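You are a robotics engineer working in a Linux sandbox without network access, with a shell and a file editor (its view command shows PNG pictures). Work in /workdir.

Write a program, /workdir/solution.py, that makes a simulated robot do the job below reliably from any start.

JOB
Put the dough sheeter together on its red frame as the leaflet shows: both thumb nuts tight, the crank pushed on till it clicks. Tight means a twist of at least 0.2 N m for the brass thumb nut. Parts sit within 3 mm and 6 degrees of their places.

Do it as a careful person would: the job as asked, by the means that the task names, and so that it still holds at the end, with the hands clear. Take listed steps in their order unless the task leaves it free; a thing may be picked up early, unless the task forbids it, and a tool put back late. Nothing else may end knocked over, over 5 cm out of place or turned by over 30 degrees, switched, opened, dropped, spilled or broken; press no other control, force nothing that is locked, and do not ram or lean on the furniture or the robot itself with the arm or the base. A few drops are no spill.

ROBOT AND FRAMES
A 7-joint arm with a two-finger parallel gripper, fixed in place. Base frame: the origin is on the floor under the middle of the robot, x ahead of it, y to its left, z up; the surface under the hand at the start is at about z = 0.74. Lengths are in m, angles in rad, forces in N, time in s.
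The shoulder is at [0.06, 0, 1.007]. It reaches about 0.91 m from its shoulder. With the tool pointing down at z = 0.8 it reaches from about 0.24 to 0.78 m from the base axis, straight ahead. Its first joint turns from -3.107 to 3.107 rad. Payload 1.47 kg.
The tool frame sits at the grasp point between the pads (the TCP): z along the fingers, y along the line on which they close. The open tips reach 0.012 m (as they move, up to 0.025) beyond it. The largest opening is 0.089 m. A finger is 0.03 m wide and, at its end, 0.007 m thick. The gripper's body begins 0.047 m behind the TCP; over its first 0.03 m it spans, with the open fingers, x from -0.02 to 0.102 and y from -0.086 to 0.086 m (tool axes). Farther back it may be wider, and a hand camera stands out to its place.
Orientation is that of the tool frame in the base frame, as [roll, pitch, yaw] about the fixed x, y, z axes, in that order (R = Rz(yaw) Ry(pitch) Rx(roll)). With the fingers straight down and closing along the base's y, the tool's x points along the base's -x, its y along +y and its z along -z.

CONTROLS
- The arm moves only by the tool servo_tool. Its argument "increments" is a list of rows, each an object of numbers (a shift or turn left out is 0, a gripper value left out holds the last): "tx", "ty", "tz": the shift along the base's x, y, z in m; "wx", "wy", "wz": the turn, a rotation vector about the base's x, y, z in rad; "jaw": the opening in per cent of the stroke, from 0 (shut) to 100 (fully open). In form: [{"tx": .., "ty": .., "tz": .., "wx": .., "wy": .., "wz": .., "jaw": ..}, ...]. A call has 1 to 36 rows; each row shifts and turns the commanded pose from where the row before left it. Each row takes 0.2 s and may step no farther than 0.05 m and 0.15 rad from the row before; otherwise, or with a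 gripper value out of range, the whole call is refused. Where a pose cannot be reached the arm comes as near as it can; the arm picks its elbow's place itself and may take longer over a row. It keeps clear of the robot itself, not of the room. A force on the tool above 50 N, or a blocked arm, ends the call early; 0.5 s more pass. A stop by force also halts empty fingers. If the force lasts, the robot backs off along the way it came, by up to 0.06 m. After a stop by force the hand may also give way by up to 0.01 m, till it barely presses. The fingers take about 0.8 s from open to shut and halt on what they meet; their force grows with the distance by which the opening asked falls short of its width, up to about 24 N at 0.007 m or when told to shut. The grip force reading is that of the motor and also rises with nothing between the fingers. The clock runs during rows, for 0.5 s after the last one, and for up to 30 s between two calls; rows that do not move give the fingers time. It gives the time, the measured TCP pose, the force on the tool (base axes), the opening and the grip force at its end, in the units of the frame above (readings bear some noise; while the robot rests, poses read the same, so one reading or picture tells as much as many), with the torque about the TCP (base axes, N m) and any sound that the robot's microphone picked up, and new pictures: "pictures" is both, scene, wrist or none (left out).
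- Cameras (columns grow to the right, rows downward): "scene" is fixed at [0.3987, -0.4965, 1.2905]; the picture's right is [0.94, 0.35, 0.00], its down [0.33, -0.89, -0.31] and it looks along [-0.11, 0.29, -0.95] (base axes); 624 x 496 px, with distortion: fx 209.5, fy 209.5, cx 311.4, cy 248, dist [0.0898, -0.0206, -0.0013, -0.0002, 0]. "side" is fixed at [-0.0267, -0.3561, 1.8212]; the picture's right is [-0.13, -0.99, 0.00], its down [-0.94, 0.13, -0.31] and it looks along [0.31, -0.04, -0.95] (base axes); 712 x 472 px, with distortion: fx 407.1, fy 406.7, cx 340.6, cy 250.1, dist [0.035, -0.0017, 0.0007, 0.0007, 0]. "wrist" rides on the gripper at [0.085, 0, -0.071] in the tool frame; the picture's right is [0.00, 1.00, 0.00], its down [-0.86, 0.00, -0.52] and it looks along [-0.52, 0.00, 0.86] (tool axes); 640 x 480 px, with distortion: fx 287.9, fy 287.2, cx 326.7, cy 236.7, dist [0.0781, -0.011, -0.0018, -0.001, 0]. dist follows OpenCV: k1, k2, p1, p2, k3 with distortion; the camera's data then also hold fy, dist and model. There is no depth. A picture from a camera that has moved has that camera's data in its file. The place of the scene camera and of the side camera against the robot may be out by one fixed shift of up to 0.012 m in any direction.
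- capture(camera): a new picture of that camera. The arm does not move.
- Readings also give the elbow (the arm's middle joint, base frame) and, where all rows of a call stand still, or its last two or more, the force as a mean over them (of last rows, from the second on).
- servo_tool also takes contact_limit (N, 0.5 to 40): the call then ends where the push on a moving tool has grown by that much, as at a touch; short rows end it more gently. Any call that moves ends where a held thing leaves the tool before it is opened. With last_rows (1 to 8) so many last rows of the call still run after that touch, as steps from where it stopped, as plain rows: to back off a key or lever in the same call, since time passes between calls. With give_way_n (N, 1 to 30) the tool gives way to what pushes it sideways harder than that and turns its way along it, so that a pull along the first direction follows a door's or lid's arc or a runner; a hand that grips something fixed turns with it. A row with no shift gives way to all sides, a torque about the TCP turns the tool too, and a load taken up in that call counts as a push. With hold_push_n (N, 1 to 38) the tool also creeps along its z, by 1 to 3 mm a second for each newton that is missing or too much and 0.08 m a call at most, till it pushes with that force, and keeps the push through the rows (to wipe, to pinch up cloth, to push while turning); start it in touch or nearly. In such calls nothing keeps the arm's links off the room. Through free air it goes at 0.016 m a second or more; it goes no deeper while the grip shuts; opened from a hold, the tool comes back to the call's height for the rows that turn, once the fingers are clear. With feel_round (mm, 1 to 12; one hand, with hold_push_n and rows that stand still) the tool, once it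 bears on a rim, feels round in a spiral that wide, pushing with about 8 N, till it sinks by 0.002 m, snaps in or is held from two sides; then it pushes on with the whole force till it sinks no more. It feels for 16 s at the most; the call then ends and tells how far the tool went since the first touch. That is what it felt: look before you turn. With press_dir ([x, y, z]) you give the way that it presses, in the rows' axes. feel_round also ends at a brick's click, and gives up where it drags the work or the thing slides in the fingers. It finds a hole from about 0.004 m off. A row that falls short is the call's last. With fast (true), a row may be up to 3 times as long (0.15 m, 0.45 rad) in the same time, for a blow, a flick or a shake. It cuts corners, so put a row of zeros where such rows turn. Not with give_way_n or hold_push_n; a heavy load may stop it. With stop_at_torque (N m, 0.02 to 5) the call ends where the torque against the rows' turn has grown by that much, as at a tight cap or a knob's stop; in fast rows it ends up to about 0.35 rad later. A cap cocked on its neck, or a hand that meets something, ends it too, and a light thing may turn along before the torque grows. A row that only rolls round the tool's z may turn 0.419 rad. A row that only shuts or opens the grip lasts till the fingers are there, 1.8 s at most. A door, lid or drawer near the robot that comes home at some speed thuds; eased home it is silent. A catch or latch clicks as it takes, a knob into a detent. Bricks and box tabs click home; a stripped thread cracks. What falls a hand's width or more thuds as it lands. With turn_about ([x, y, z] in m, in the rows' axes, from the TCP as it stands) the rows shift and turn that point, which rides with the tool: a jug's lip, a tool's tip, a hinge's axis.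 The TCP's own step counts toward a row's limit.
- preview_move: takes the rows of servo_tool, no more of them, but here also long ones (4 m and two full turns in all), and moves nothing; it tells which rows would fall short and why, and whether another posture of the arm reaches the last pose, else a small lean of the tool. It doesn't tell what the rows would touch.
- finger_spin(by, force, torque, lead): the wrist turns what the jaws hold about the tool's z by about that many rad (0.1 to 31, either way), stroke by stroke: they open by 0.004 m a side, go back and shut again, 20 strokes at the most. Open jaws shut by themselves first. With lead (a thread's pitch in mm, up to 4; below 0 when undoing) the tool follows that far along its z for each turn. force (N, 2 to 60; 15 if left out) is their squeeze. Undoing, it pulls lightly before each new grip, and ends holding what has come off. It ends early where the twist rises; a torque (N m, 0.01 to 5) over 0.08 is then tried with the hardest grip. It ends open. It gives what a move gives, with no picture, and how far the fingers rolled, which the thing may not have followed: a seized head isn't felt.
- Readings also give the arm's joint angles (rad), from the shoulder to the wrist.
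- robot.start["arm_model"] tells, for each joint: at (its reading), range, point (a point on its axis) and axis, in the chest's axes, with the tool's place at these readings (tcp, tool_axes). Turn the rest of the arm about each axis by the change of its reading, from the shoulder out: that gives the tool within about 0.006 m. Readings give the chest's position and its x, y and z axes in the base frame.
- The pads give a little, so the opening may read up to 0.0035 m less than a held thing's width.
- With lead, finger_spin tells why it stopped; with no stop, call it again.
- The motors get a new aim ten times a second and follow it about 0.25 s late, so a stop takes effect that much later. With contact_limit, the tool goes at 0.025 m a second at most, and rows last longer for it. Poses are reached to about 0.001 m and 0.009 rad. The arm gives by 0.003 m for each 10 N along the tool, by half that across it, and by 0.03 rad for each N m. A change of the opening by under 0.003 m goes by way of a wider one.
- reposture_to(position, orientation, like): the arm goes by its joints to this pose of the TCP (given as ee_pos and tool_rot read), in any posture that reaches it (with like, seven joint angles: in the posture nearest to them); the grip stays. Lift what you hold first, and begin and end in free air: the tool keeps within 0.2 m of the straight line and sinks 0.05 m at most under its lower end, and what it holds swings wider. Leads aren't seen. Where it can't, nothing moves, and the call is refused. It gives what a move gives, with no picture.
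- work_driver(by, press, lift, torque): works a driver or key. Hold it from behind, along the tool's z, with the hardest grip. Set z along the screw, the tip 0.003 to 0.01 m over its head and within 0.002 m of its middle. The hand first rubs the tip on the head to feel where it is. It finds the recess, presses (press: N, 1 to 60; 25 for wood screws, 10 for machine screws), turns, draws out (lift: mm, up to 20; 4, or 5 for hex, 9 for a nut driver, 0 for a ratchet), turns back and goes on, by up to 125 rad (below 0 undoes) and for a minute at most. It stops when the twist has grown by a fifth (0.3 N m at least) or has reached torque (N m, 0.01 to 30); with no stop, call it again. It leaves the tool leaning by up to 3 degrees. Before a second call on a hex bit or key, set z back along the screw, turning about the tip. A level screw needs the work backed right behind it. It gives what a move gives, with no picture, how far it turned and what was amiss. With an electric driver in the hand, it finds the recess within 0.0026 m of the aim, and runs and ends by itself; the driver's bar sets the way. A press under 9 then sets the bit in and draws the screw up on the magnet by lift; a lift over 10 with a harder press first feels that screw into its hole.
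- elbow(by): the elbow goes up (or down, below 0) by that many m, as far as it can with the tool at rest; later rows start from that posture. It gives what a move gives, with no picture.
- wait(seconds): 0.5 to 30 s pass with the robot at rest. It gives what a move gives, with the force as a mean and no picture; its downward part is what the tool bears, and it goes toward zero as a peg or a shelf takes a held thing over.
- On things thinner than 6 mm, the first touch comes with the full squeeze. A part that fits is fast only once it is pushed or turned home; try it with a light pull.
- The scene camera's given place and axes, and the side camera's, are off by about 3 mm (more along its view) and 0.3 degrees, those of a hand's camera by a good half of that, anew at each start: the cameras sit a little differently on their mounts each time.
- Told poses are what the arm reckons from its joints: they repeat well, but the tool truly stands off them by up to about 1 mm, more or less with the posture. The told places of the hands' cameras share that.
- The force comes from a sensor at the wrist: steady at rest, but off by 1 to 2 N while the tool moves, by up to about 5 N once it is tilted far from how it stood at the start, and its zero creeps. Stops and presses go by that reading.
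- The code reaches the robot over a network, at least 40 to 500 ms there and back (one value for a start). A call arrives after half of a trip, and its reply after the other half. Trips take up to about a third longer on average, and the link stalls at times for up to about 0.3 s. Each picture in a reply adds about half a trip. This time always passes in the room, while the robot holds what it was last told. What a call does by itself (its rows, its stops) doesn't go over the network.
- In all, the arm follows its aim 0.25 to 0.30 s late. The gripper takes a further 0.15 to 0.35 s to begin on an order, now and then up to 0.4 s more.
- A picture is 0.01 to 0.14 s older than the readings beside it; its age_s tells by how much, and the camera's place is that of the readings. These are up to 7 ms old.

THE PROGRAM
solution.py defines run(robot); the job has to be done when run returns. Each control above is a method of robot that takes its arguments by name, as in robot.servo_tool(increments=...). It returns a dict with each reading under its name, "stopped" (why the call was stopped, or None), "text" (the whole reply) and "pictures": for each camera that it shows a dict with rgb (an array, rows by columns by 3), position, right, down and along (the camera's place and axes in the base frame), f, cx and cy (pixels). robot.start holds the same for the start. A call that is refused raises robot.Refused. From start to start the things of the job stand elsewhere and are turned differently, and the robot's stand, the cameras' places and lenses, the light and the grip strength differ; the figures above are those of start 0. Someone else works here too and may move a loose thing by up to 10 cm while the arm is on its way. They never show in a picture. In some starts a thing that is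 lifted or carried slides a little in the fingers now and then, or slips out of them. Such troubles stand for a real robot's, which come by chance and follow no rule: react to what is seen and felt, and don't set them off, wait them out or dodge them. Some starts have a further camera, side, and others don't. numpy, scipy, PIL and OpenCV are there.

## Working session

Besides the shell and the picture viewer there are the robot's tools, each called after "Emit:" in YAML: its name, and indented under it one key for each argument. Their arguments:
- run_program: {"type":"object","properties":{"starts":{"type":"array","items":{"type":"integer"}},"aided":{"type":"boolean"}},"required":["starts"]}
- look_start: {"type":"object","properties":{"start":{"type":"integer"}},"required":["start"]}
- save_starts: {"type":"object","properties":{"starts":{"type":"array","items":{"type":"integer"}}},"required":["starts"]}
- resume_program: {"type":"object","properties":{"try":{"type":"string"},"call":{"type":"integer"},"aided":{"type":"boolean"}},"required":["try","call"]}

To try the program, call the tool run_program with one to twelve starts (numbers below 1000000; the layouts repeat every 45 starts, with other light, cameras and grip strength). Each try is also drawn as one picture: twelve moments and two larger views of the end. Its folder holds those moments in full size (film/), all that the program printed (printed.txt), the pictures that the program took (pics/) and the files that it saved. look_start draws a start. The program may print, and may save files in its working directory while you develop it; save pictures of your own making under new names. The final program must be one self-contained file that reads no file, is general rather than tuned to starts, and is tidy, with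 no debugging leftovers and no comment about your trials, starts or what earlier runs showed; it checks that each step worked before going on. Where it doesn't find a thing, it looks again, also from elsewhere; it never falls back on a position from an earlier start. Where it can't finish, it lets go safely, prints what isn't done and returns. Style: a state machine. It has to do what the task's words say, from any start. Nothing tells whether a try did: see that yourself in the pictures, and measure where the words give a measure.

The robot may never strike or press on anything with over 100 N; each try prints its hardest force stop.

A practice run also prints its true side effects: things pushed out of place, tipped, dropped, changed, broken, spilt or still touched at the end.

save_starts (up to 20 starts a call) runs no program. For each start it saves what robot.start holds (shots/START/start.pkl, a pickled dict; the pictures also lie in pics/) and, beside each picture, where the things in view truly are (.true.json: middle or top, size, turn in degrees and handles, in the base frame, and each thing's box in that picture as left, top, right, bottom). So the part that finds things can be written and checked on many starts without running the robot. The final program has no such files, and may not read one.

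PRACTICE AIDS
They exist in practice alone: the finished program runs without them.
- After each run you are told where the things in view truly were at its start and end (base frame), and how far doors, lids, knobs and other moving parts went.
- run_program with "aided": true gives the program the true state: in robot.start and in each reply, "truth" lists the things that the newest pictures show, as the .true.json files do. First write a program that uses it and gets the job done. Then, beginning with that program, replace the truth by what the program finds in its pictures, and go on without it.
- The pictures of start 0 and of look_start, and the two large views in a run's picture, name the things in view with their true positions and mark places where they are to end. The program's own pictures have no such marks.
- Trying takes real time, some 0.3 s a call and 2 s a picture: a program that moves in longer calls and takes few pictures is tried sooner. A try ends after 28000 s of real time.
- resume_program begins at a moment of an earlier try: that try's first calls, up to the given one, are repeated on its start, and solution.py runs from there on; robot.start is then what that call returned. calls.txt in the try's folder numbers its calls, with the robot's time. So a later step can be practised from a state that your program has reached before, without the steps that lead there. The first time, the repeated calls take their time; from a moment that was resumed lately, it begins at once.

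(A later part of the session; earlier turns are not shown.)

```bash
cd /workdir; ls; wc -l src/*.py; cat dv/log.py
```

```text
__pycache__
build.py
dev.py
dv
ed.py
geo.py
lg.py
log.txt
m.py
pics
prog.py
res.py
runs
shots
solution.py
src
src_bak_024
src_bak_033
start0
tmp
   91 src/a_head.py
  113 src/b_shape.py
   95 src/c_models.py
  311 src/d_vision.py
  255 src/e_scene.py
  186 src/f_arm.py
  261 src/g_plan.py
  668 src/h_job.py
 1980 total
import pickle,time,traceback
np.set_printoptions(precision=2,suppress=True,linewidth=200)
LOG=open('log.txt','w')
def say(*a):
    _print(*[round(x,2) if isinstance(x,float) else (np.array(x) if isinstance(x,tuple) and x and isinstance(x[0],float) else x) for x in a],file=LOG,flush=True)
DUMP=[]; CALLS=[0]; SHOTS=[]
class Spy:
    def __init__(s,r): s.r=r; s.start=r.start; s.Refused=r.Refused
    def __getattr__(s,n):
        def call(**k):
            r=getattr(s.r,n)(**k); CALLS[0]+=1
            rows=k.get('increments',[]); o={a:b for a,b in k.items() if a not in('increments','pictures','position','orientation','like')}
            if 'ee_pos' in r:
                extra=[l for l in r['text'].split('\n') if l.split(':')[0] not in ('t','ee_pos','tool_rot','wrist_force','mean force','ft_torque','gripper_width','finger_force','joint angles','elbow','chest position','chest axes',"joints allow a turn about the tool's z of")]
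                say(f"   #{CALLS[0]} t{r['t']} {n[:5]}{len(rows)}",o or '',np.array(r['ee_pos'])*1000,'F',np.array(r['wrist_force']),'M',np.array(r['ft_torque']),f"w{r['gripper_width']*1000:.1f}",'q357',np.array(r['joint angles'])[2::2],'el',round(r['elbow'][2],2),'PIC' if r['pictures'] else '',' | '.join(extra).replace('the force on the tool changed by as much as was asked; the commanded pose now lies on the row\'s line, as far along as the tool got','TOUCH')[:400])
            return r
        return call
Job.note=lambda self,*a: say('  ',*a)
_view=Arm.view
def view(self):
    v=_view(self); v.call=CALLS[0]; SHOTS.append(v)
    DUMP.append(dict(call=v.call,pic=self.reply['pictures']['wrist'],tool=self.tool,opening=self.opening)); return v
Arm.view=view
def draw(job,v,name):
    im=np.clip(v.image,0,255).astype(np.uint8)
    for t in job.scene.things:
        if t.kind in (LEAFLET,TIN) or v.covers(t.middle,t.shape.radius) or t is job.part:
            for p in v.outline(t.shape,t.pose,job.scene.blockers(t),500)[1]: im[int(p[1]+.5),int(p[0]+.5)]=(0,255,255) if t is job.part else (0,255,0)
    cv2.putText(im,name,(5,20),0,0.6,(255,255,0),2); cv2.imwrite(f'v_{name}.jpg',im[...,::-1],[1,92])
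STOP=globals().get('STOP')
KINDS={k.name:k for k in (FRAME,LEAFLET,REST,TIN,TRAY,WHITE,BLUE,DRIVE,IDLER,FEED,BRIDGE,NUT,CRANK)}
def plain(x):
    if hasattr(x,'_fields'): return (type(x).__name__,[plain(y) for y in x])
    return x
def named(x):
    if isinstance(x,tuple): return globals()[x[0]](*[named(y) for y in x[1]])
    return x
def freeze(job,state):
    th=job.scene.things
    return dict(state=state and state.__name__,things=[(t.kind.name,t.pose,t.seat) for t in th],part=th.index(job.part) if job.part in th else None,chroma=job.scene.chroma,top=np.packbits(job.scene.top),bare=np.packbits(job.scene.bare),
        steps=[s.seats for s in job.steps],plan=plain(job.plan),place=plain(job.place),held=job.held,err=job.arm.camera_error,chain=job.arm.chain.__dict__)
def thaw(job,d):
    sc=job.scene=Scene.__new__(Scene); sc.log=[]; sc.things=[]; sc.chroma=d['chroma']; sc.top=np.unpackbits(d['top']).reshape(MAP_SIZE[::-1])
    sc.bare=np.unpackbits(d.get('bare',d['top'])).reshape(MAP_SIZE[::-1]); job.frame_seen=True
    for n,p,s in d['things']: sc.add(KINDS[n],p).seat=s
    job.arm.chain.__dict__.update(d['chain'])
    job.frame=sc.things[0]; job.planner=Planner(job.arm.chain,sc); job.part=sc.things[d['part']] if d['part'] is not None else None
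    job.steps=job.steps[-len(d['steps']):]
    for s,seats in zip(job.steps,d['steps']): s.seats=seats
    job.plan,job.place,job.held,job.arm.camera_error=named(d['plan']),named(d['place']),d['held'],d['err']
    return getattr(job,globals().get('STATE') or d['state'])
_print=print
def print(*a): say('!!',*a); _print(*[str(x)[:150] for x in a])
def run(robot):
    if 'FROZEN' in globals() and 'arm_model' not in robot.start: robot.start['arm_model']=FROZEN['model']
    job=Job(Spy(robot)); state=thaw(job,FROZEN) if 'FROZEN' in globals() else job.survey; CALLS[0]=globals().get('CALL0',0); t0=time.process_time()
    try:
        while state:
            name=state.__name__
            say(f'== {name} {job.step.kind.name if job.steps else ""} cpu{time.process_time()-t0:.0f} MB{__import__("resource").getrusage(0).ru_maxrss//1024}')
            state=job.advance(state) if hasattr(job,'advance') else state()
            if name=='survey':
                say('cam',twist_of(job.arm.camera_error)*1000,' '.join(f"{k.name.replace(' ','')[:5]}{r[0]*100:.0f}" for k,r in job.scene.log))
            if name in('choose','approach') and job.plan:
                p=job.plan; say(f'   plan {p.cost:.1f} grasp {p.grasp.cost:.1f} pick {p.pick.cost:.1f} tilt {np.degrees(tilt_of(p.pick.tool)):.0f} open {p.pick.opening*1000:.0f} place {p.place.cost:.1f} tilt {np.degrees(tilt_of(p.place.tool)):.0f}')
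            if name in ('choose','align') and job.plan: pickle.dump(freeze(job,state),open(f'st_{CALLS[0]}.pkl','wb'))
            if SHOTS and job.scene:
                for v in (SHOTS if name in('survey','find','review') else SHOTS[-1:]): draw(job,v,f'{v.call:03d}_{name}')
                SHOTS.clear()
                DUMP[-1].update(state=name,err=job.arm.camera_error,things=[(t.kind.name,t.pose,t.seat,t is job.part) for t in job.scene.things],held=job.held,grasp=job.plan and tuple(job.plan.grasp))
            if STOP and STOP(job,state) or job.setbacks>globals().get('SB',7): break
    except Exception:
        say(traceback.format_exc()); print(traceback.format_exc()[-100:])
        if SHOTS and job.scene: draw(job,SHOTS[-1],f'{SHOTS[-1].call:03d}_error')
    pickle.dump(DUMP,open('dump.pkl','wb'))
    print('left:',[(s.kind.name,len(s.seats)) for s in job.steps][:2])
```

```bash
cd /workdir; cat src/h_job.py
```

```text
# ---------------------------------------------------------------- the job

MOST_SETBACKS = 9
CLEAR_HEIGHT = TABLE_Z + 0.19
THREAD_PITCH_MM = 1.0
NUT_TORQUE = 0.35
NUT_TO_TOOL = 0.0287
FEED_CORNER = np.array([0.0648, 0.0268])
# The way of a feed table's leading corner: outward along and across the frame and up (mm), with its two leans.
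LEAN_IN = [((-2.2, -2.0, 10.0), 0.06, 0.09), ((-2.2, -2.0, 2.8), 0.06, 0.09), ((0.8, -2.0, 2.8), 0.06, 0.09),
           ((0.8, -2.0, 2.8), 0.0, 0.09), ((0.3, 1.2, 2.8), 0.0, 0.09), ((0.3, 1.2, 2.8), 0.0, 0.0),
           ((0.0, 0.0, 2.8), 0.0, 0.0)]

Missing = collections.namedtuple("Missing", "kind near fallen")


class Step:
    """A step of the leaflet: a kind of part, its seats in frame axes, and how far out of a seat it meets a rim."""

    def __init__(self, kind, seats, entry):
        self.kind, self.seats, self.entry = kind, list(seats), entry


def on_both_sides(seat):
    return [seat, HALF_TURN @ seat]


def leaflet_steps():
    return [Step(TRAY, [shift(z=0.0118)], 0.0066),
            Step(WHITE, on_both_sides(shift(0.08, 0, 0.0438)), 0.0722),
            Step(DRIVE, [shift(z=0.0633)], 0.009),
            Step(BLUE, on_both_sides(shift(0.08, 0, 0.0638)), 0.0522),
            Step(IDLER, [shift(z=0.0948)], 0.009),
            Step(WHITE, on_both_sides(shift(0.08, 0, 0.1153) @ UPSIDE_DOWN), 0.0207),
            Step(FEED, on_both_sides(shift(0, 0.0501, 0.0118)), 0.0066),
            Step(BRIDGE, [shift(z=0.116)], 0.0236),
            Step(NUT, on_both_sides(shift(0.08, -0.023, 0.1238)), 0.0158),
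            Step(CRANK, [shift(0.0996, 0, 0.0633) @ ON_END], 0.0158)]


class Job:
    """The state machine: each state is a method that gives the next state."""

    def __init__(self, robot):
        self.arm = Arm(robot)
        self.steps = leaflet_steps()
        self.scene = self.planner = self.frame = None
        self.part = self.plan = self.place = self.held = None
        self.setbacks = self.misfits = self.searches = 0
        self.missing = self.pending = self.round_nut = None
        self.frame_seen = False

    def run(self):
        state = self.survey
        while state:
            state = self.advance(state)

    def advance(self, state):
        try:
            return state()
        except (Trouble, self.arm.robot.Refused) as trouble:
            print(f"{self.step.kind.name}, {state.__name__}: {trouble}")
            self.setbacks += 1
            if state in (self.give_up, self.finish):
                return self.finish if state == self.give_up else None
            return self.recover if self.setbacks <= MOST_SETBACKS + 2 else self.give_up

    @property
    def step(self):
        return self.steps[0]

    # ------------------------------------------------------------ moving and looking

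    def lookout(self, bearing, distance, height, tilt, spin=0.0):
        """A tool pose so far from the shoulder, leaning out so that the camera looks down."""
        turned = shift(*self.arm.chain.shoulder[:2]) @ rot_z(bearing)
        return turned @ shift(distance, 0, height) @ rot_y(-tilt) @ rot_z(spin) @ DOWN

    def shapes(self, opening=0.0):
        """What moves with the tool, each with its pose in tool axes."""
        if self.held is None:
            return [(fingers_at(max(self.arm.opening, opening)), np.eye(4)), (HAND_BODY, np.eye(4))]
        return [(fingers_at(self.arm.opening), np.eye(4)), (HAND_BODY, np.eye(4)), (self.part.shape, self.held)]

    def obstacles(self):
        return self.planner.obstacles(None if self.held is None else self.part)

    def travel(self, target, opening=None, picture=False):
        """Goes clear of all things to a point straight above the target, or to the target itself."""
        shapes, obstacles = self.shapes(opening or 0.0), self.obstacles()
        path = self.planner.route(self.arm.tool, target, shapes, obstacles)
        if path is None:
            raise Trouble("no clear way for the hand")
        if self.held is not None:
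            path = self.planner.lowered(path, self.arm.tool, target, shapes, obstacles)
        self.move(path, opening=opening, still=1, picture=picture)
        self.arm.raise_elbow()

    def swing_in(self, target):
        """Folds the arm beside the frame, where it has room, then swings it in to a pose close to the robot."""
        arm, shoulder, shapes = self.arm, self.arm.chain.shoulder, self.shapes()
        things = self.scene.placed(but=self.part)
        for turn, skew in itertools.product((0.7, -0.7, 1.0, -1.0, 1.3, -1.3), (0.0, 0.3, -0.3, 0.55, -0.55)):
            arc = [swung(moved(target, 0.005 * UP), shoulder, angle) for angle in np.linspace(turn, 0, 12)]
            outward = unit((arc[0][:3, 3] - shoulder) * [1, 1, 0])
            above = self.lookout(heading(outward), 0.42, 1.07, 0.0)
            beside = moved(swung(arc[0], arc[0][:3, 3], skew), 0.05 * (outward + UP))
            (upright, folded, last), reached = arm.chain.solve([above, beside, target])
            if (reached.all() and abs(folded[4]) < 2.85 and abs(folded[4] - last[4]) < 1.5
                    and self.planner.clear(arm.chain.forward(np.linspace(upright, folded, 16))[0], shapes, things, 0.03)
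                    and self.planner.clear(arc, shapes, things, 0.008)):
                self.travel(above)
                arm.reposture(beside)
                self.note("swing", turn, skew, arm.joints, twist_of(inv(beside) @ arm.tool) * 1000)
                if np.linalg.norm((arm.tool - beside)[:3, 3]) < 0.02:
                    self.move(arc + [target], step=0.02, still=1, picture=True)
                    return
        raise Trouble("the arm finds no way to fold")

    def move(self, poses, **options):
        """A move that nothing should stop."""
        stopped = self.arm.follow(poses, **options)
        if stopped:
            raise Trouble(stopped)
        miss = twist_of(inv(poses[-1]) @ self.arm.tool)
        if np.linalg.norm(miss[:3]) > 0.008 or np.linalg.norm(miss[3:]) > 0.06:
            raise Trouble("the arm fell short")

    def look_from(self, target, opening=None):
        self.travel(target, opening, picture=True)
        return self.arm.view()

    def look_round(self, spot, height=0.95):
        """Pictures of a spot of the table from three sides."""
        offset = (spot - self.arm.chain.shoulder)[:2]
        distance = np.clip(np.linalg.norm(offset), 0.3, 0.62)
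        spins = np.array([1.9, 0.0, -1.9]) * (1 if self.arm.joints[6] < 0 else -1)
        views = []
        for spin in spins:
            for tilt, rise in ((0.0, 0.0), (0.0, 0.06), (0.2, 0.12)):
                target = self.lookout(heading(offset), distance, height + rise, tilt, spin)
                if self.planner.clear([target], self.shapes(FULL_OPENING), self.obstacles(), 0.02):
                    views.append(self.look_from(target, FULL_OPENING if self.held is None else None))
                    break
        return views

    def sweep(self, turn=0.0):
        """Pictures of all that is in reach: a near row, then a far row on the way back."""
        arm, views = self.arm, []
        side = 1 if heading(arm.tool[:3, 3]) > 0 else -1
        row = [self.lookout(side * np.radians(bearing) + turn, 0.53, 1.1, 0.45) for bearing in (70, 42, 14, -14, -42, -70)]
        row += [self.lookout(side * np.radians(bearing) + turn, 0.7, 1.14, 0.8) for bearing in (-66, -33, 0, 33, 66)]
        arm.follow([moved(arm.tool, max(0, 1.1 - arm.tool[2, 3]) * UP)], opening=FULL_OPENING)
        for target in row:
            arm.reposture(target)
            arm.follow([target], still=1, picture=True)
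            views.append(arm.view())
        arm.reposture(self.lookout(heading(arm.tool[:3, 3]), 0.5, 1.1, 0.2))
        return views

    def see_held(self, view):
        """Measures how the part sits in the fingers; it may have slid or turned between the pads."""
        shape, tool, start = self.part.shape, view.tool, view.tool @ self.held
        blockers = self.scene.blockers(self.part, apply(start, shape.middle))
        pads = tool @ shift(z=0.018)
        ray = apply(inv(pads), view.eye)
        sight = pads @ rot_y(np.arctan2(ray[0], ray[2]))
        expected = 0.85 * view.support(shape, start, blockers).amount + 1

        def slide(T):
            """The move from start across the line of sight, along it (which hardly shows) and about the pads."""
            return np.abs(twist_of(inv(sight) @ T @ inv(start) @ sight))[[0, 2, 4]]

        def settle(T, depth, turn):
            prior = spread((0.001, 0.0005, depth), (0.004, turn, 0.004), inv(sight) @ T)
            T = fit(shape, T, [view], prior, blockers, (4, 3, 2, 2, 1.5, 1.5))
            rating, _, amount = view.support(shape, T, blockers)
            return rating * min(1.0, amount / expected), T

        kept = settle(start, 0.00005, 0.001)
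        results = [kept] if slide(kept[1])[0] < 0.0015 else []
        for reach, turn in ((0.008, 12), (0.012 + 0.6 * shape.radius, 60)):
            starts = [pads @ rot_y(angle) @ inv(pads) @ start for angle in np.radians(np.arange(-turn, turn + 1, 3))]
            found = scan(shape, starts, [view], grid_of(reach, 0.001, tool[:3, [0, 2]].T), 0.001, None, blockers)
            for rating, T in (settle(T, 0.002, 0.05) for T in [start] + [T for _, T in found[:3]]):
                results.append((rating - min(0.24, 0.05 + slide(T) @ (0, 0.5 / shape.radius, 0.25)), T))
            rating, T = max(results, key=first)
            if rating > 0.24:
                break
        self.note("held", rating, twist_of(inv(pads) @ T @ inv(start) @ pads) * 1000, np.array([r[0] for r in results]))
        self.part.pose = T if rating > 0.1 else start
        self.held = inv(tool) @ self.part.pose

    def see_frame(self, views):
        """Measures the frame's pose afresh, as far as it shows."""
        shape, start, blockers = self.frame.shape, self.frame.pose, self.scene.blockers(self.frame)
        steady = fit(shape, start, views, spread((3e-4, 3e-4, 2e-4), (5e-4, 5e-4, 1e-3)), blockers, (4, 3, 2, 2, 1.5, 1.5))
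        rating, _, amount = backing(shape, steady, views, blockers)
        self.note("frame", rating, amount, twist_of(inv(start) @ steady) * 1000)
        if amount < 40:
            return
        pushed = fit(shape, start, views, level_freedom(start), blockers, (12, 8, 6, 4, 3, 2, 1.5, 1.5))
        pushed_rating = backing(shape, pushed, views, blockers).rating
        if max(rating, pushed_rating) < 0.17:
            self.frame_seen = False
            raise Trouble("the frame does not show where it stood")
        self.set_frame(pushed if pushed_rating > rating + 0.07 else steady)

    def set_frame(self, place):
        """The fitted parts go with the frame."""
        self.frame.pose, self.frame_seen = place, True
        for thing in self.scene.things:
            if thing.seat is not None:
                thing.pose = place @ thing.seat

    # ------------------------------------------------------------ where the held part is going

    def goals(self, seats):
        return [Goal(self.frame.pose @ seat @ turn, 0.0, seat @ turn)
                for seat in seats for turn in LOOK_ALIKES[self.step.kind]]

    def alike_goals(self, goal):
        if goal.seat is not None:
            return self.goals(self.step.seats)
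        return [goal._replace(pose=goal.pose @ turn) for turn in LOOK_ALIKES[self.part.kind]]

    @property
    def goal(self):
        goal = self.place.goal
        return goal if goal.seat is None else goal._replace(pose=self.frame.pose @ goal.seat)

    @property
    def out(self):
        return way_out(self.goal)

    def target(self, height):
        """The tool's pose with the held part so far out of its goal."""
        return moved(self.goal.pose @ inv(self.held), height * self.out)

    def height(self):
        """How far the held part still is out of its goal."""
        return (self.arm.tool[:3, 3] - self.target(0)[:3, 3]) @ self.out

    def miss(self):
        return twist_of(inv(self.goal.pose) @ self.arm.tool @ self.held) * 1000

    # ------------------------------------------------------------ states: finding and taking a part

    def survey(self):
        """Finds the frame, the parts and whatever else stands on the table."""
        self.searches += 1
        views = self.sweep(0.15 * (self.searches - 1))
        scene = self.scene = Scene(views)
        self.planner = Planner(self.arm.chain, scene)
        if not scene.search(FRAME, 1, views, least=0.2):
            if self.searches < 3:
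                return self.survey
            print("the frame is nowhere to be seen")
            return self.finish
        self.frame = scene.things[0]
        scene.find_leaflet(views, self.frame.middle)
        views += self.look_round(self.frame.middle)
        self.arm.match_readings(views)
        place, self.arm.camera_error = calibrate(FRAME.shape, self.frame.pose, views)
        self.set_frame(place)
        for view in views:
            view.pose = view.told @ self.arm.camera_error
        for turn in (0.25, -0.25, None):
            if scene.find_parts(views) or turn is None:
                break
            views += self.sweep(turn)
            scene.map_table(views)
        self.searches = 0
        return self.choose_crank_side

    def choose_crank_side(self):
        """The frame is alike at both ends; the crank goes where the hand has more room."""
        crank, seat = Thing(CRANK, np.eye(4)), self.steps[-1].seats[0]
        staying = [(t.shape, t.pose) for t in self.scene.things if t.kind in (FRAME, LEAFLET, REST, TIN)]
        costs = []
        for turn in (STRAIGHT, HALF_TURN):
            goal = Goal(self.frame.pose @ turn @ seat, 0.0, seat)
            places = [(tilt_of(grasp.pose), self.planner.placing(crank, grasp, [goal], others=staying))
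                      for grasp in GRASPS[CRANK] if tilt_of(grasp.pose) < MOST_TILT]
            costs.append(min([place.cost + 5 * tilt ** 2 for tilt, place in places if place], default=np.inf))
        self.note("sides", np.array(costs))
        if costs[1] < costs[0]:
            self.frame.pose = self.frame.pose @ HALF_TURN
        return self.choose

    def choose(self):
        """Picks the next part and its grasp."""
        if self.setbacks > MOST_SETBACKS or not any(step.seats for step in self.steps):
            return self.finish
        if not self.step.seats:
            self.steps.pop(0)
            if self.step.kind is BRIDGE:
                return self.review
        parts = self.scene.loose(self.step.kind)
        if self.part in parts:
            parts = [self.part]
        parts = [part for part in parts if part.pose[2, 2] * self.step.seats[0][2, 2] > 0] or parts
        if not parts:
            return self.find
        goals = self.goals(self.step.seats)
        self.plan = None
        for part in parts:
            plan = self.planner.transfer(part, part.pose, goals, self.plan.cost if self.plan else np.inf)
            if plan:
< truncated lines 312-368 >
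...re=True)
        view = self.arm.view()
        self.scene.things.remove(part)
        lyings = [shift(*-part.middle[:2]) @ part.pose]
        if part.kind is WHITE and abs(part.pose[2, 2]) > 0.99:
            lyings.append(lyings[0] @ NOTCH_OVER)
        rating, place = self.scene.match(part.kind, part.middle, [view], lyings, 0.008)
        unturned = self.scene.match(part.kind, part.middle, [view], lyings, 0.008, np.radians(np.arange(-9, 10, 3)))
        rating, place = unturned if unturned[0] > rating - 0.05 else (rating, place)
        self.scene.things.append(part)
        self.note("look", rating, twist_of(inv(part.pose) @ place) * 1000)
        if rating < 0.23:
            self.lose(fallen=False)
            raise Trouble("it is not where it was")
        turned_over = place[2, 2] * part.pose[2, 2] < -0.9
        part.pose = place
        if part.kind is DRIVE:
            rating, part.pose = self.scene.long_end(part, [view])
            for other in self.scene.loose(IDLER) if rating < 0.05 else []:
                part.pose, other.pose = other.pose, part.pose
                raise Trouble("this is the short roller")
        plan = self.planner.transfer(part, part.pose, self.alike_goals(self.plan.place.goal))
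        if turned_over or not plan:
            self.part = None
            raise Trouble("it lies otherwise than it seemed")
        self.plan = plan
        change = twist_of(inv(pick.tool) @ self.plan.pick.tool)
        if np.linalg.norm(change[:3]) < 0.02 and np.linalg.norm(change[3:]) < 0.3:
            return self.grasp
        self.setbacks += 1
        return self.approach if self.setbacks <= MOST_SETBACKS else self.finish

    def grasp(self):
        arm, pick, grasp = self.arm, self.plan.pick, self.plan.grasp
        self.planner.spurned.append(grasp)
        self.move([moved(pick.tool, (arm.tool[2, 3] - pick.tool[2, 3] - 0.02) * UP)], opening=pick.opening)
        self.move([pick.tool], step=0.005, contact_limit=8)
        arm.set_opening(0)
        if not self.holding():
            raise Trouble("the fingers did not close on the part")
        self.held = inv(grasp.pose)
        self.held[[0, 2], 3] += (inv(arm.tool) @ pick.tool)[[0, 2], 3]
        self.place, self.misfits = self.plan.place, 0
        self.move([moved(arm.tool, 0.01 * UP), moved(arm.tool, 0.04 * UP)], step=[0.005, 0.015], still=1, picture=True)
        return self.carry

    def holding(self):
        width = self.plan.grasp.width
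        return max(0.0004, width - 0.005) < self.arm.opening < width + 0.003

    # ------------------------------------------------------------ states: putting it in place

    def carry(self):
        """Takes the part to its goal, or to a free spot where it no longer sits well in the fingers."""
        part, planner = self.part, self.planner
        if not self.holding():
            raise Trouble("it left the fingers")
        self.see_held(self.arm.view())
        grasp = Grasp(inv(self.held), self.plan.grasp.width, 0.0)
        goals = self.alike_goals(self.goal)
        slide = twist_of(self.held @ self.plan.grasp.pose)
        if self.misfits >= 2:
            place = None
        elif self.misfits == 0 and np.linalg.norm(slide[:3]) < 0.002 and np.linalg.norm(slide[3:]) < 0.03:
            place = self.place
        else:
            place = planner.placing(part, grasp, goals, slack=0.002)
        for spot in [] if place else planner.free_spots(part):
            place = place or planner.placing(part, grasp, planner.stages(part.kind, spot, LOOK_ALIKES[part.kind]),
                                             slack=0.007)
        if not place:
            raise Trouble("there is no place for it as it is held")
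        self.place = place
        staging = self.goal.seat is None
        target = self.target(0.03 if staging else self.step.entry + (0.01 if self.out is UP else 0.015))
        if self.out is not UP and self.arm.chain.solve([target])[0][0, 3] > FOLDED:
            self.swing_in(target)
        else:
            self.travel(target, picture=True)
        return self.set_down if staging else self.align

    def set_down(self):
        """Puts the part on the table, to be taken afresh."""
        self.see_held(self.arm.view())
        self.arm.follow([self.target(0.006), self.target(-0.004)], step=[0.005, 0.001], contact_limit=3)
        if not self.holding() or self.height() > 0.008:
            self.scene.mark_taken(apply(self.goal.pose, self.part.shape.middle))
            self.misfits = 2
            raise Trouble("it did not reach the table")
        return self.release

    def align(self):
        arm = self.arm
        for _ in range(3):
            view = arm.view()
            self.see_held(view)
            self.see_frame([view])
            target = self.target(self.step.entry + 0.005)
            near = np.linalg.norm((target - arm.tool)[:3, 3]) < 0.02
            self.note("miss", self.miss())
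            self.move([target], step=0.005, still=1, picture=not near, contact_limit=8)
            if near:
                break
        return {FEED: self.lean_in, NUT: self.start_nut, CRANK: self.push_on}.get(self.part.kind, self.insert)

    def lower(self, heights, steps, limit=6):
        """Brings the part toward its seat till it touches."""
        give = 3 + 5 * float(ramp(tilt_of(self.arm.tool), 0.45, 0.7))
        self.arm.follow([self.target(height) for height in heights], step=steps, contact_limit=limit, give_way_n=give)
        self.note("lower", self.miss())
        if not self.holding():
            raise Trouble("it left the fingers")

    def feel(self, push):
        """Feels round on a rim for the way in, then eases the push."""
        for options in (dict(hold_push_n=push, feel_round=3), dict(hold_push_n=1)):
            self.arm.follow([], still=4, press_dir=(-self.out).tolist(), **options)
            self.note("felt", self.miss())

    def insert(self):
        entry = self.step.entry
        self.lower([entry + 0.002, entry - 0.003, 0.003, -0.003], [0.005, 0.001, 0.005, 0.001])
        if 0.003 < self.height() < entry + 0.005:
            self.feel(8)
        if self.height() > np.clip(entry / 3, 0.003, 0.007):
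            raise Trouble("it did not reach its seat")
        return self.release

    def lean_in(self):
        """Sets a feed table into its pockets corner first, so that their rims guide it."""
        near = np.sign(inv(self.held)[0, 3]) or 1.0
        outer = -np.sign((inv(self.goal.pose) @ self.frame.pose)[1, 3])
        corner = shift(*FEED_CORNER * [near, outer])
        self.arm.follow([self.goal.pose @ corner @ pose(np.multiply(offset, MM) * [near, outer, 1],
                                                        (-outer * across, near * along, 0)) @ inv(self.held @ corner)
                         for offset, along, across in LEAN_IN], step=0.002, contact_limit=8)
        self.note("leant", self.miss())
        self.lower([-0.003], 0.001)
        if self.height() > 0.003:
            raise Trouble("it did not reach its seat")
        return self.release

    def start_nut(self):
        """Sets the nut on the start of its thread."""
        arm, entry = self.arm, self.step.entry
        self.lower([entry + 0.002, 0.003], [0.003, 0.001], 3)
        if entry - 0.003 < self.height() < entry + 0.005:
            self.feel(5)
        if self.height() > entry - 0.003:
            raise Trouble("it did not go onto its stud")
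        foot = (arm.tool @ self.held)[:3, 3]
        self.round_nut = shift(*foot) @ rot_z(heading(arm.tool[:3, 1]) + np.pi / 2) @ shift(z=NUT_TO_TOOL) @ DOWN
        arm.set_opening(self.place.opening)
        self.leave_part(self.tighten)
        return self.tighten

    def tighten(self):
        """Turns the nut down till the twist rises to the torque."""
        arm = self.arm
        if np.linalg.norm((arm.tool - self.round_nut)[:3, 3]) > 0.025:
            self.travel(moved(self.round_nut, 0.04 * UP), self.place.opening)
        self.move([self.round_nut], step=0.003, still=1, contact_limit=6)
        for _ in range(6):
            stopped = arm.spin(by=20, lead=THREAD_PITCH_MM, torque=NUT_TORQUE)
            self.note("spun", (arm.tool[:3, 3] - self.part.pose[:3, 3] - NUT_TO_TOOL * UP) * 1000)
            if stopped and "rose to the torque" in stopped:
                self.pending = self.check
                self.withdraw()
                return self.check
            if arm.tool[2, 3] < self.part.pose[2, 3] + NUT_TO_TOOL - 0.001:
                arm.rise_to(self.part.pose[2, 3] + NUT_TO_TOOL + 0.002)
        self.setbacks += 2
        raise Trouble("it does not get tight")

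    def push_on(self):
        """Pushes the crank onto the roller's end till it clicks."""
        entry, self.arm.sounds = self.step.entry, ""
        self.lower([entry + 0.002, -0.004], [0.003, 0.001], 5)
        if not self.clicked() and 0.004 < self.height() < entry + 0.005:
            self.feel(6)
        for limit in (8, 15):
            if not self.clicked() and self.height() < entry - 0.003:
                self.lower([-0.006], 0.001, limit)
        if not self.clicked() and not self.holds_fast():
            raise Trouble("it did not click")
        return self.release

    def clicked(self):
        return self.height() < 0.004 and any(sound in self.arm.sounds for sound in ("snap", "click"))

    def holds_fast(self):
        """Tries the part with a light pull."""
        return self.height() < 0.003 and self.arm.follow([self.target(0.008)], step=0.001, contact_limit=3) is not None

    def leave_part(self, pending):
        """From now on the part counts as standing at its goal, and the work goes on with the pending state."""
        self.part.pose, self.part.seat = self.goal.pose, self.goal.seat
        self.held, self.pending = None, pending
        self.planner.spurned.clear()

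    def withdraw(self):
        self.move([moved(self.arm.tool, length * self.out) for length in (0.01, 0.04)], step=[0.005, 0.015])
        self.arm.rise_to(CLEAR_HEIGHT)

    def release(self):
        self.arm.follow([], still=3, give_way_n=2)
        self.arm.set_opening(self.place.opening)
        self.leave_part(None if self.goal.seat is None else self.tick_off if self.part.kind is CRANK else self.check)
        self.withdraw()
        return self.pending or self.choose

    def sitting(self, part, views, play, lead):
        """How well the pictures bear out the part in its seat; and a pose beyond play from it, if that has a lead."""
        blockers, out = self.scene.blockers(part), way_out(Goal(part.pose, 0.0, part.seat))
        seated = backing(part.shape, fit(part.shape, part.pose, views, spread(0.001, 0.02), blockers), views, blockers)
        others = [fit(part.shape, moved(part.pose, height * out), views, spread(0.003, 0.1), blockers, (5, 4, 3, 2, 2, 1.5))
                  for height in np.arange(0, self.step.entry + 0.004, 0.004)]
        rating, other = max(((backing(part.shape, T, views, blockers).rating, T) for T in others), key=first)
        offset, turn = apply(other, part.shape.middle) - part.middle, rotvec_of(inv(part.pose) @ other)
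        self.note("check", np.array([seated.rating, rating]), np.r_[offset, turn] * 1000, seated.amount)
        astray = np.linalg.norm(offset) > play or np.linalg.norm(turn) > 0.1
        return seated.rating, other if astray and rating > max(0.25, seated.rating + lead) else None

    def check(self):
        """Sees that the part sits in its seat, from several sides where one picture leaves a doubt."""
        part, views = self.part, [self.arm.view()]
        self.see_frame(views)
        rating, other = self.sitting(part, views, 0.0022, -0.02)
        if rating < 0.25 or other is not None:
            rating, other = self.sitting(part, views + self.look_round(part.middle, 0.97), 0.0027, 0.04)
        if part.kind is NUT:
            if other is not None:
                self.pending = self.tighten
                raise Trouble("it is not down on the bridge")
        elif other is not None:
            part.pose, part.seat, self.pending = other, None, None
            raise Trouble("it does not sit in its seat")
        elif rating < 0.12:
            self.lose(fallen=True)
            raise Trouble("it does not show in its seat")
        return self.tick_off

    def tick_off(self):
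        seats = self.step.seats
        seats.pop(int(np.argmin([np.linalg.norm((self.part.seat - seat)[:2, 3]) for seat in seats])))
        self.setbacks, self.pending = 0, None
        return self.choose

    def finish(self):
        """Says what is left undone, and lifts the hand clear."""
        left = [f"{len(step.seats)} x {step.kind.name}" for step in self.steps if step.seats]
        print("not done: " + ", ".join(left) if left else "the sheeter is put together")
        self.arm.rise_to(TABLE_Z + 0.3)
        return None

    # ------------------------------------------------------------ states: after a setback

    def recover(self):
        """Gets the hand clear, then takes the work up again from what is known."""
        arm = self.arm
        if self.held is not None:
            self.part.pose = arm.tool @ self.held
            if self.holding():
                self.misfits += 1 if self.setbacks <= MOST_SETBACKS else 2
                arm.follow([moved(arm.tool, np.clip(self.step.entry + 0.008 - self.height(), 0, 0.1) * self.out)], step=0.005)
            else:
                self.lose(fallen=True)
        if self.held is None and self.plan and arm.opening < self.plan.pick.opening - 0.004:
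            arm.set_opening(self.plan.grasp.width + 0.008)
        arm.rise_to(CLEAR_HEIGHT, 0.015)
        arm.straighten()
        if not self.frame_seen:
            return self.find_frame if self.frame else self.survey
        if self.held is not None:
            return self.carry
        if self.setbacks > MOST_SETBACKS:
            return self.finish
        return self.pending or (self.find if self.missing else self.choose)

    def find_frame(self):
        frame, scene = self.frame, self.scene
        views = self.look_round(frame.middle, 1.0)
        everything, scene.things = scene.things, [t for t in scene.things if t.seat is None and t is not frame]
        yaws = np.radians(np.arange(-45, 46, 3))
        rating, place = scene.match(FRAME, frame.middle, views, [shift(*-frame.middle[:2]) @ frame.pose], 0.13, yaws)
        scene.things = everything
        if rating < 0.15:
            raise Trouble("the frame does not show")
        self.set_frame(place)
        return self.recover

    def give_up(self):
        """Lowers what is still held till it rests on something, and opens the fingers."""
        if self.held is not None:
            self.arm.follow([moved(self.arm.tool, (TABLE_Z - self.arm.tool[2, 3]) * UP)], step=0.005, contact_limit=3)
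            self.arm.set_opening(self.arm.opening + 0.008)
        return self.finish


def run(robot):
    Job(robot).run()
```

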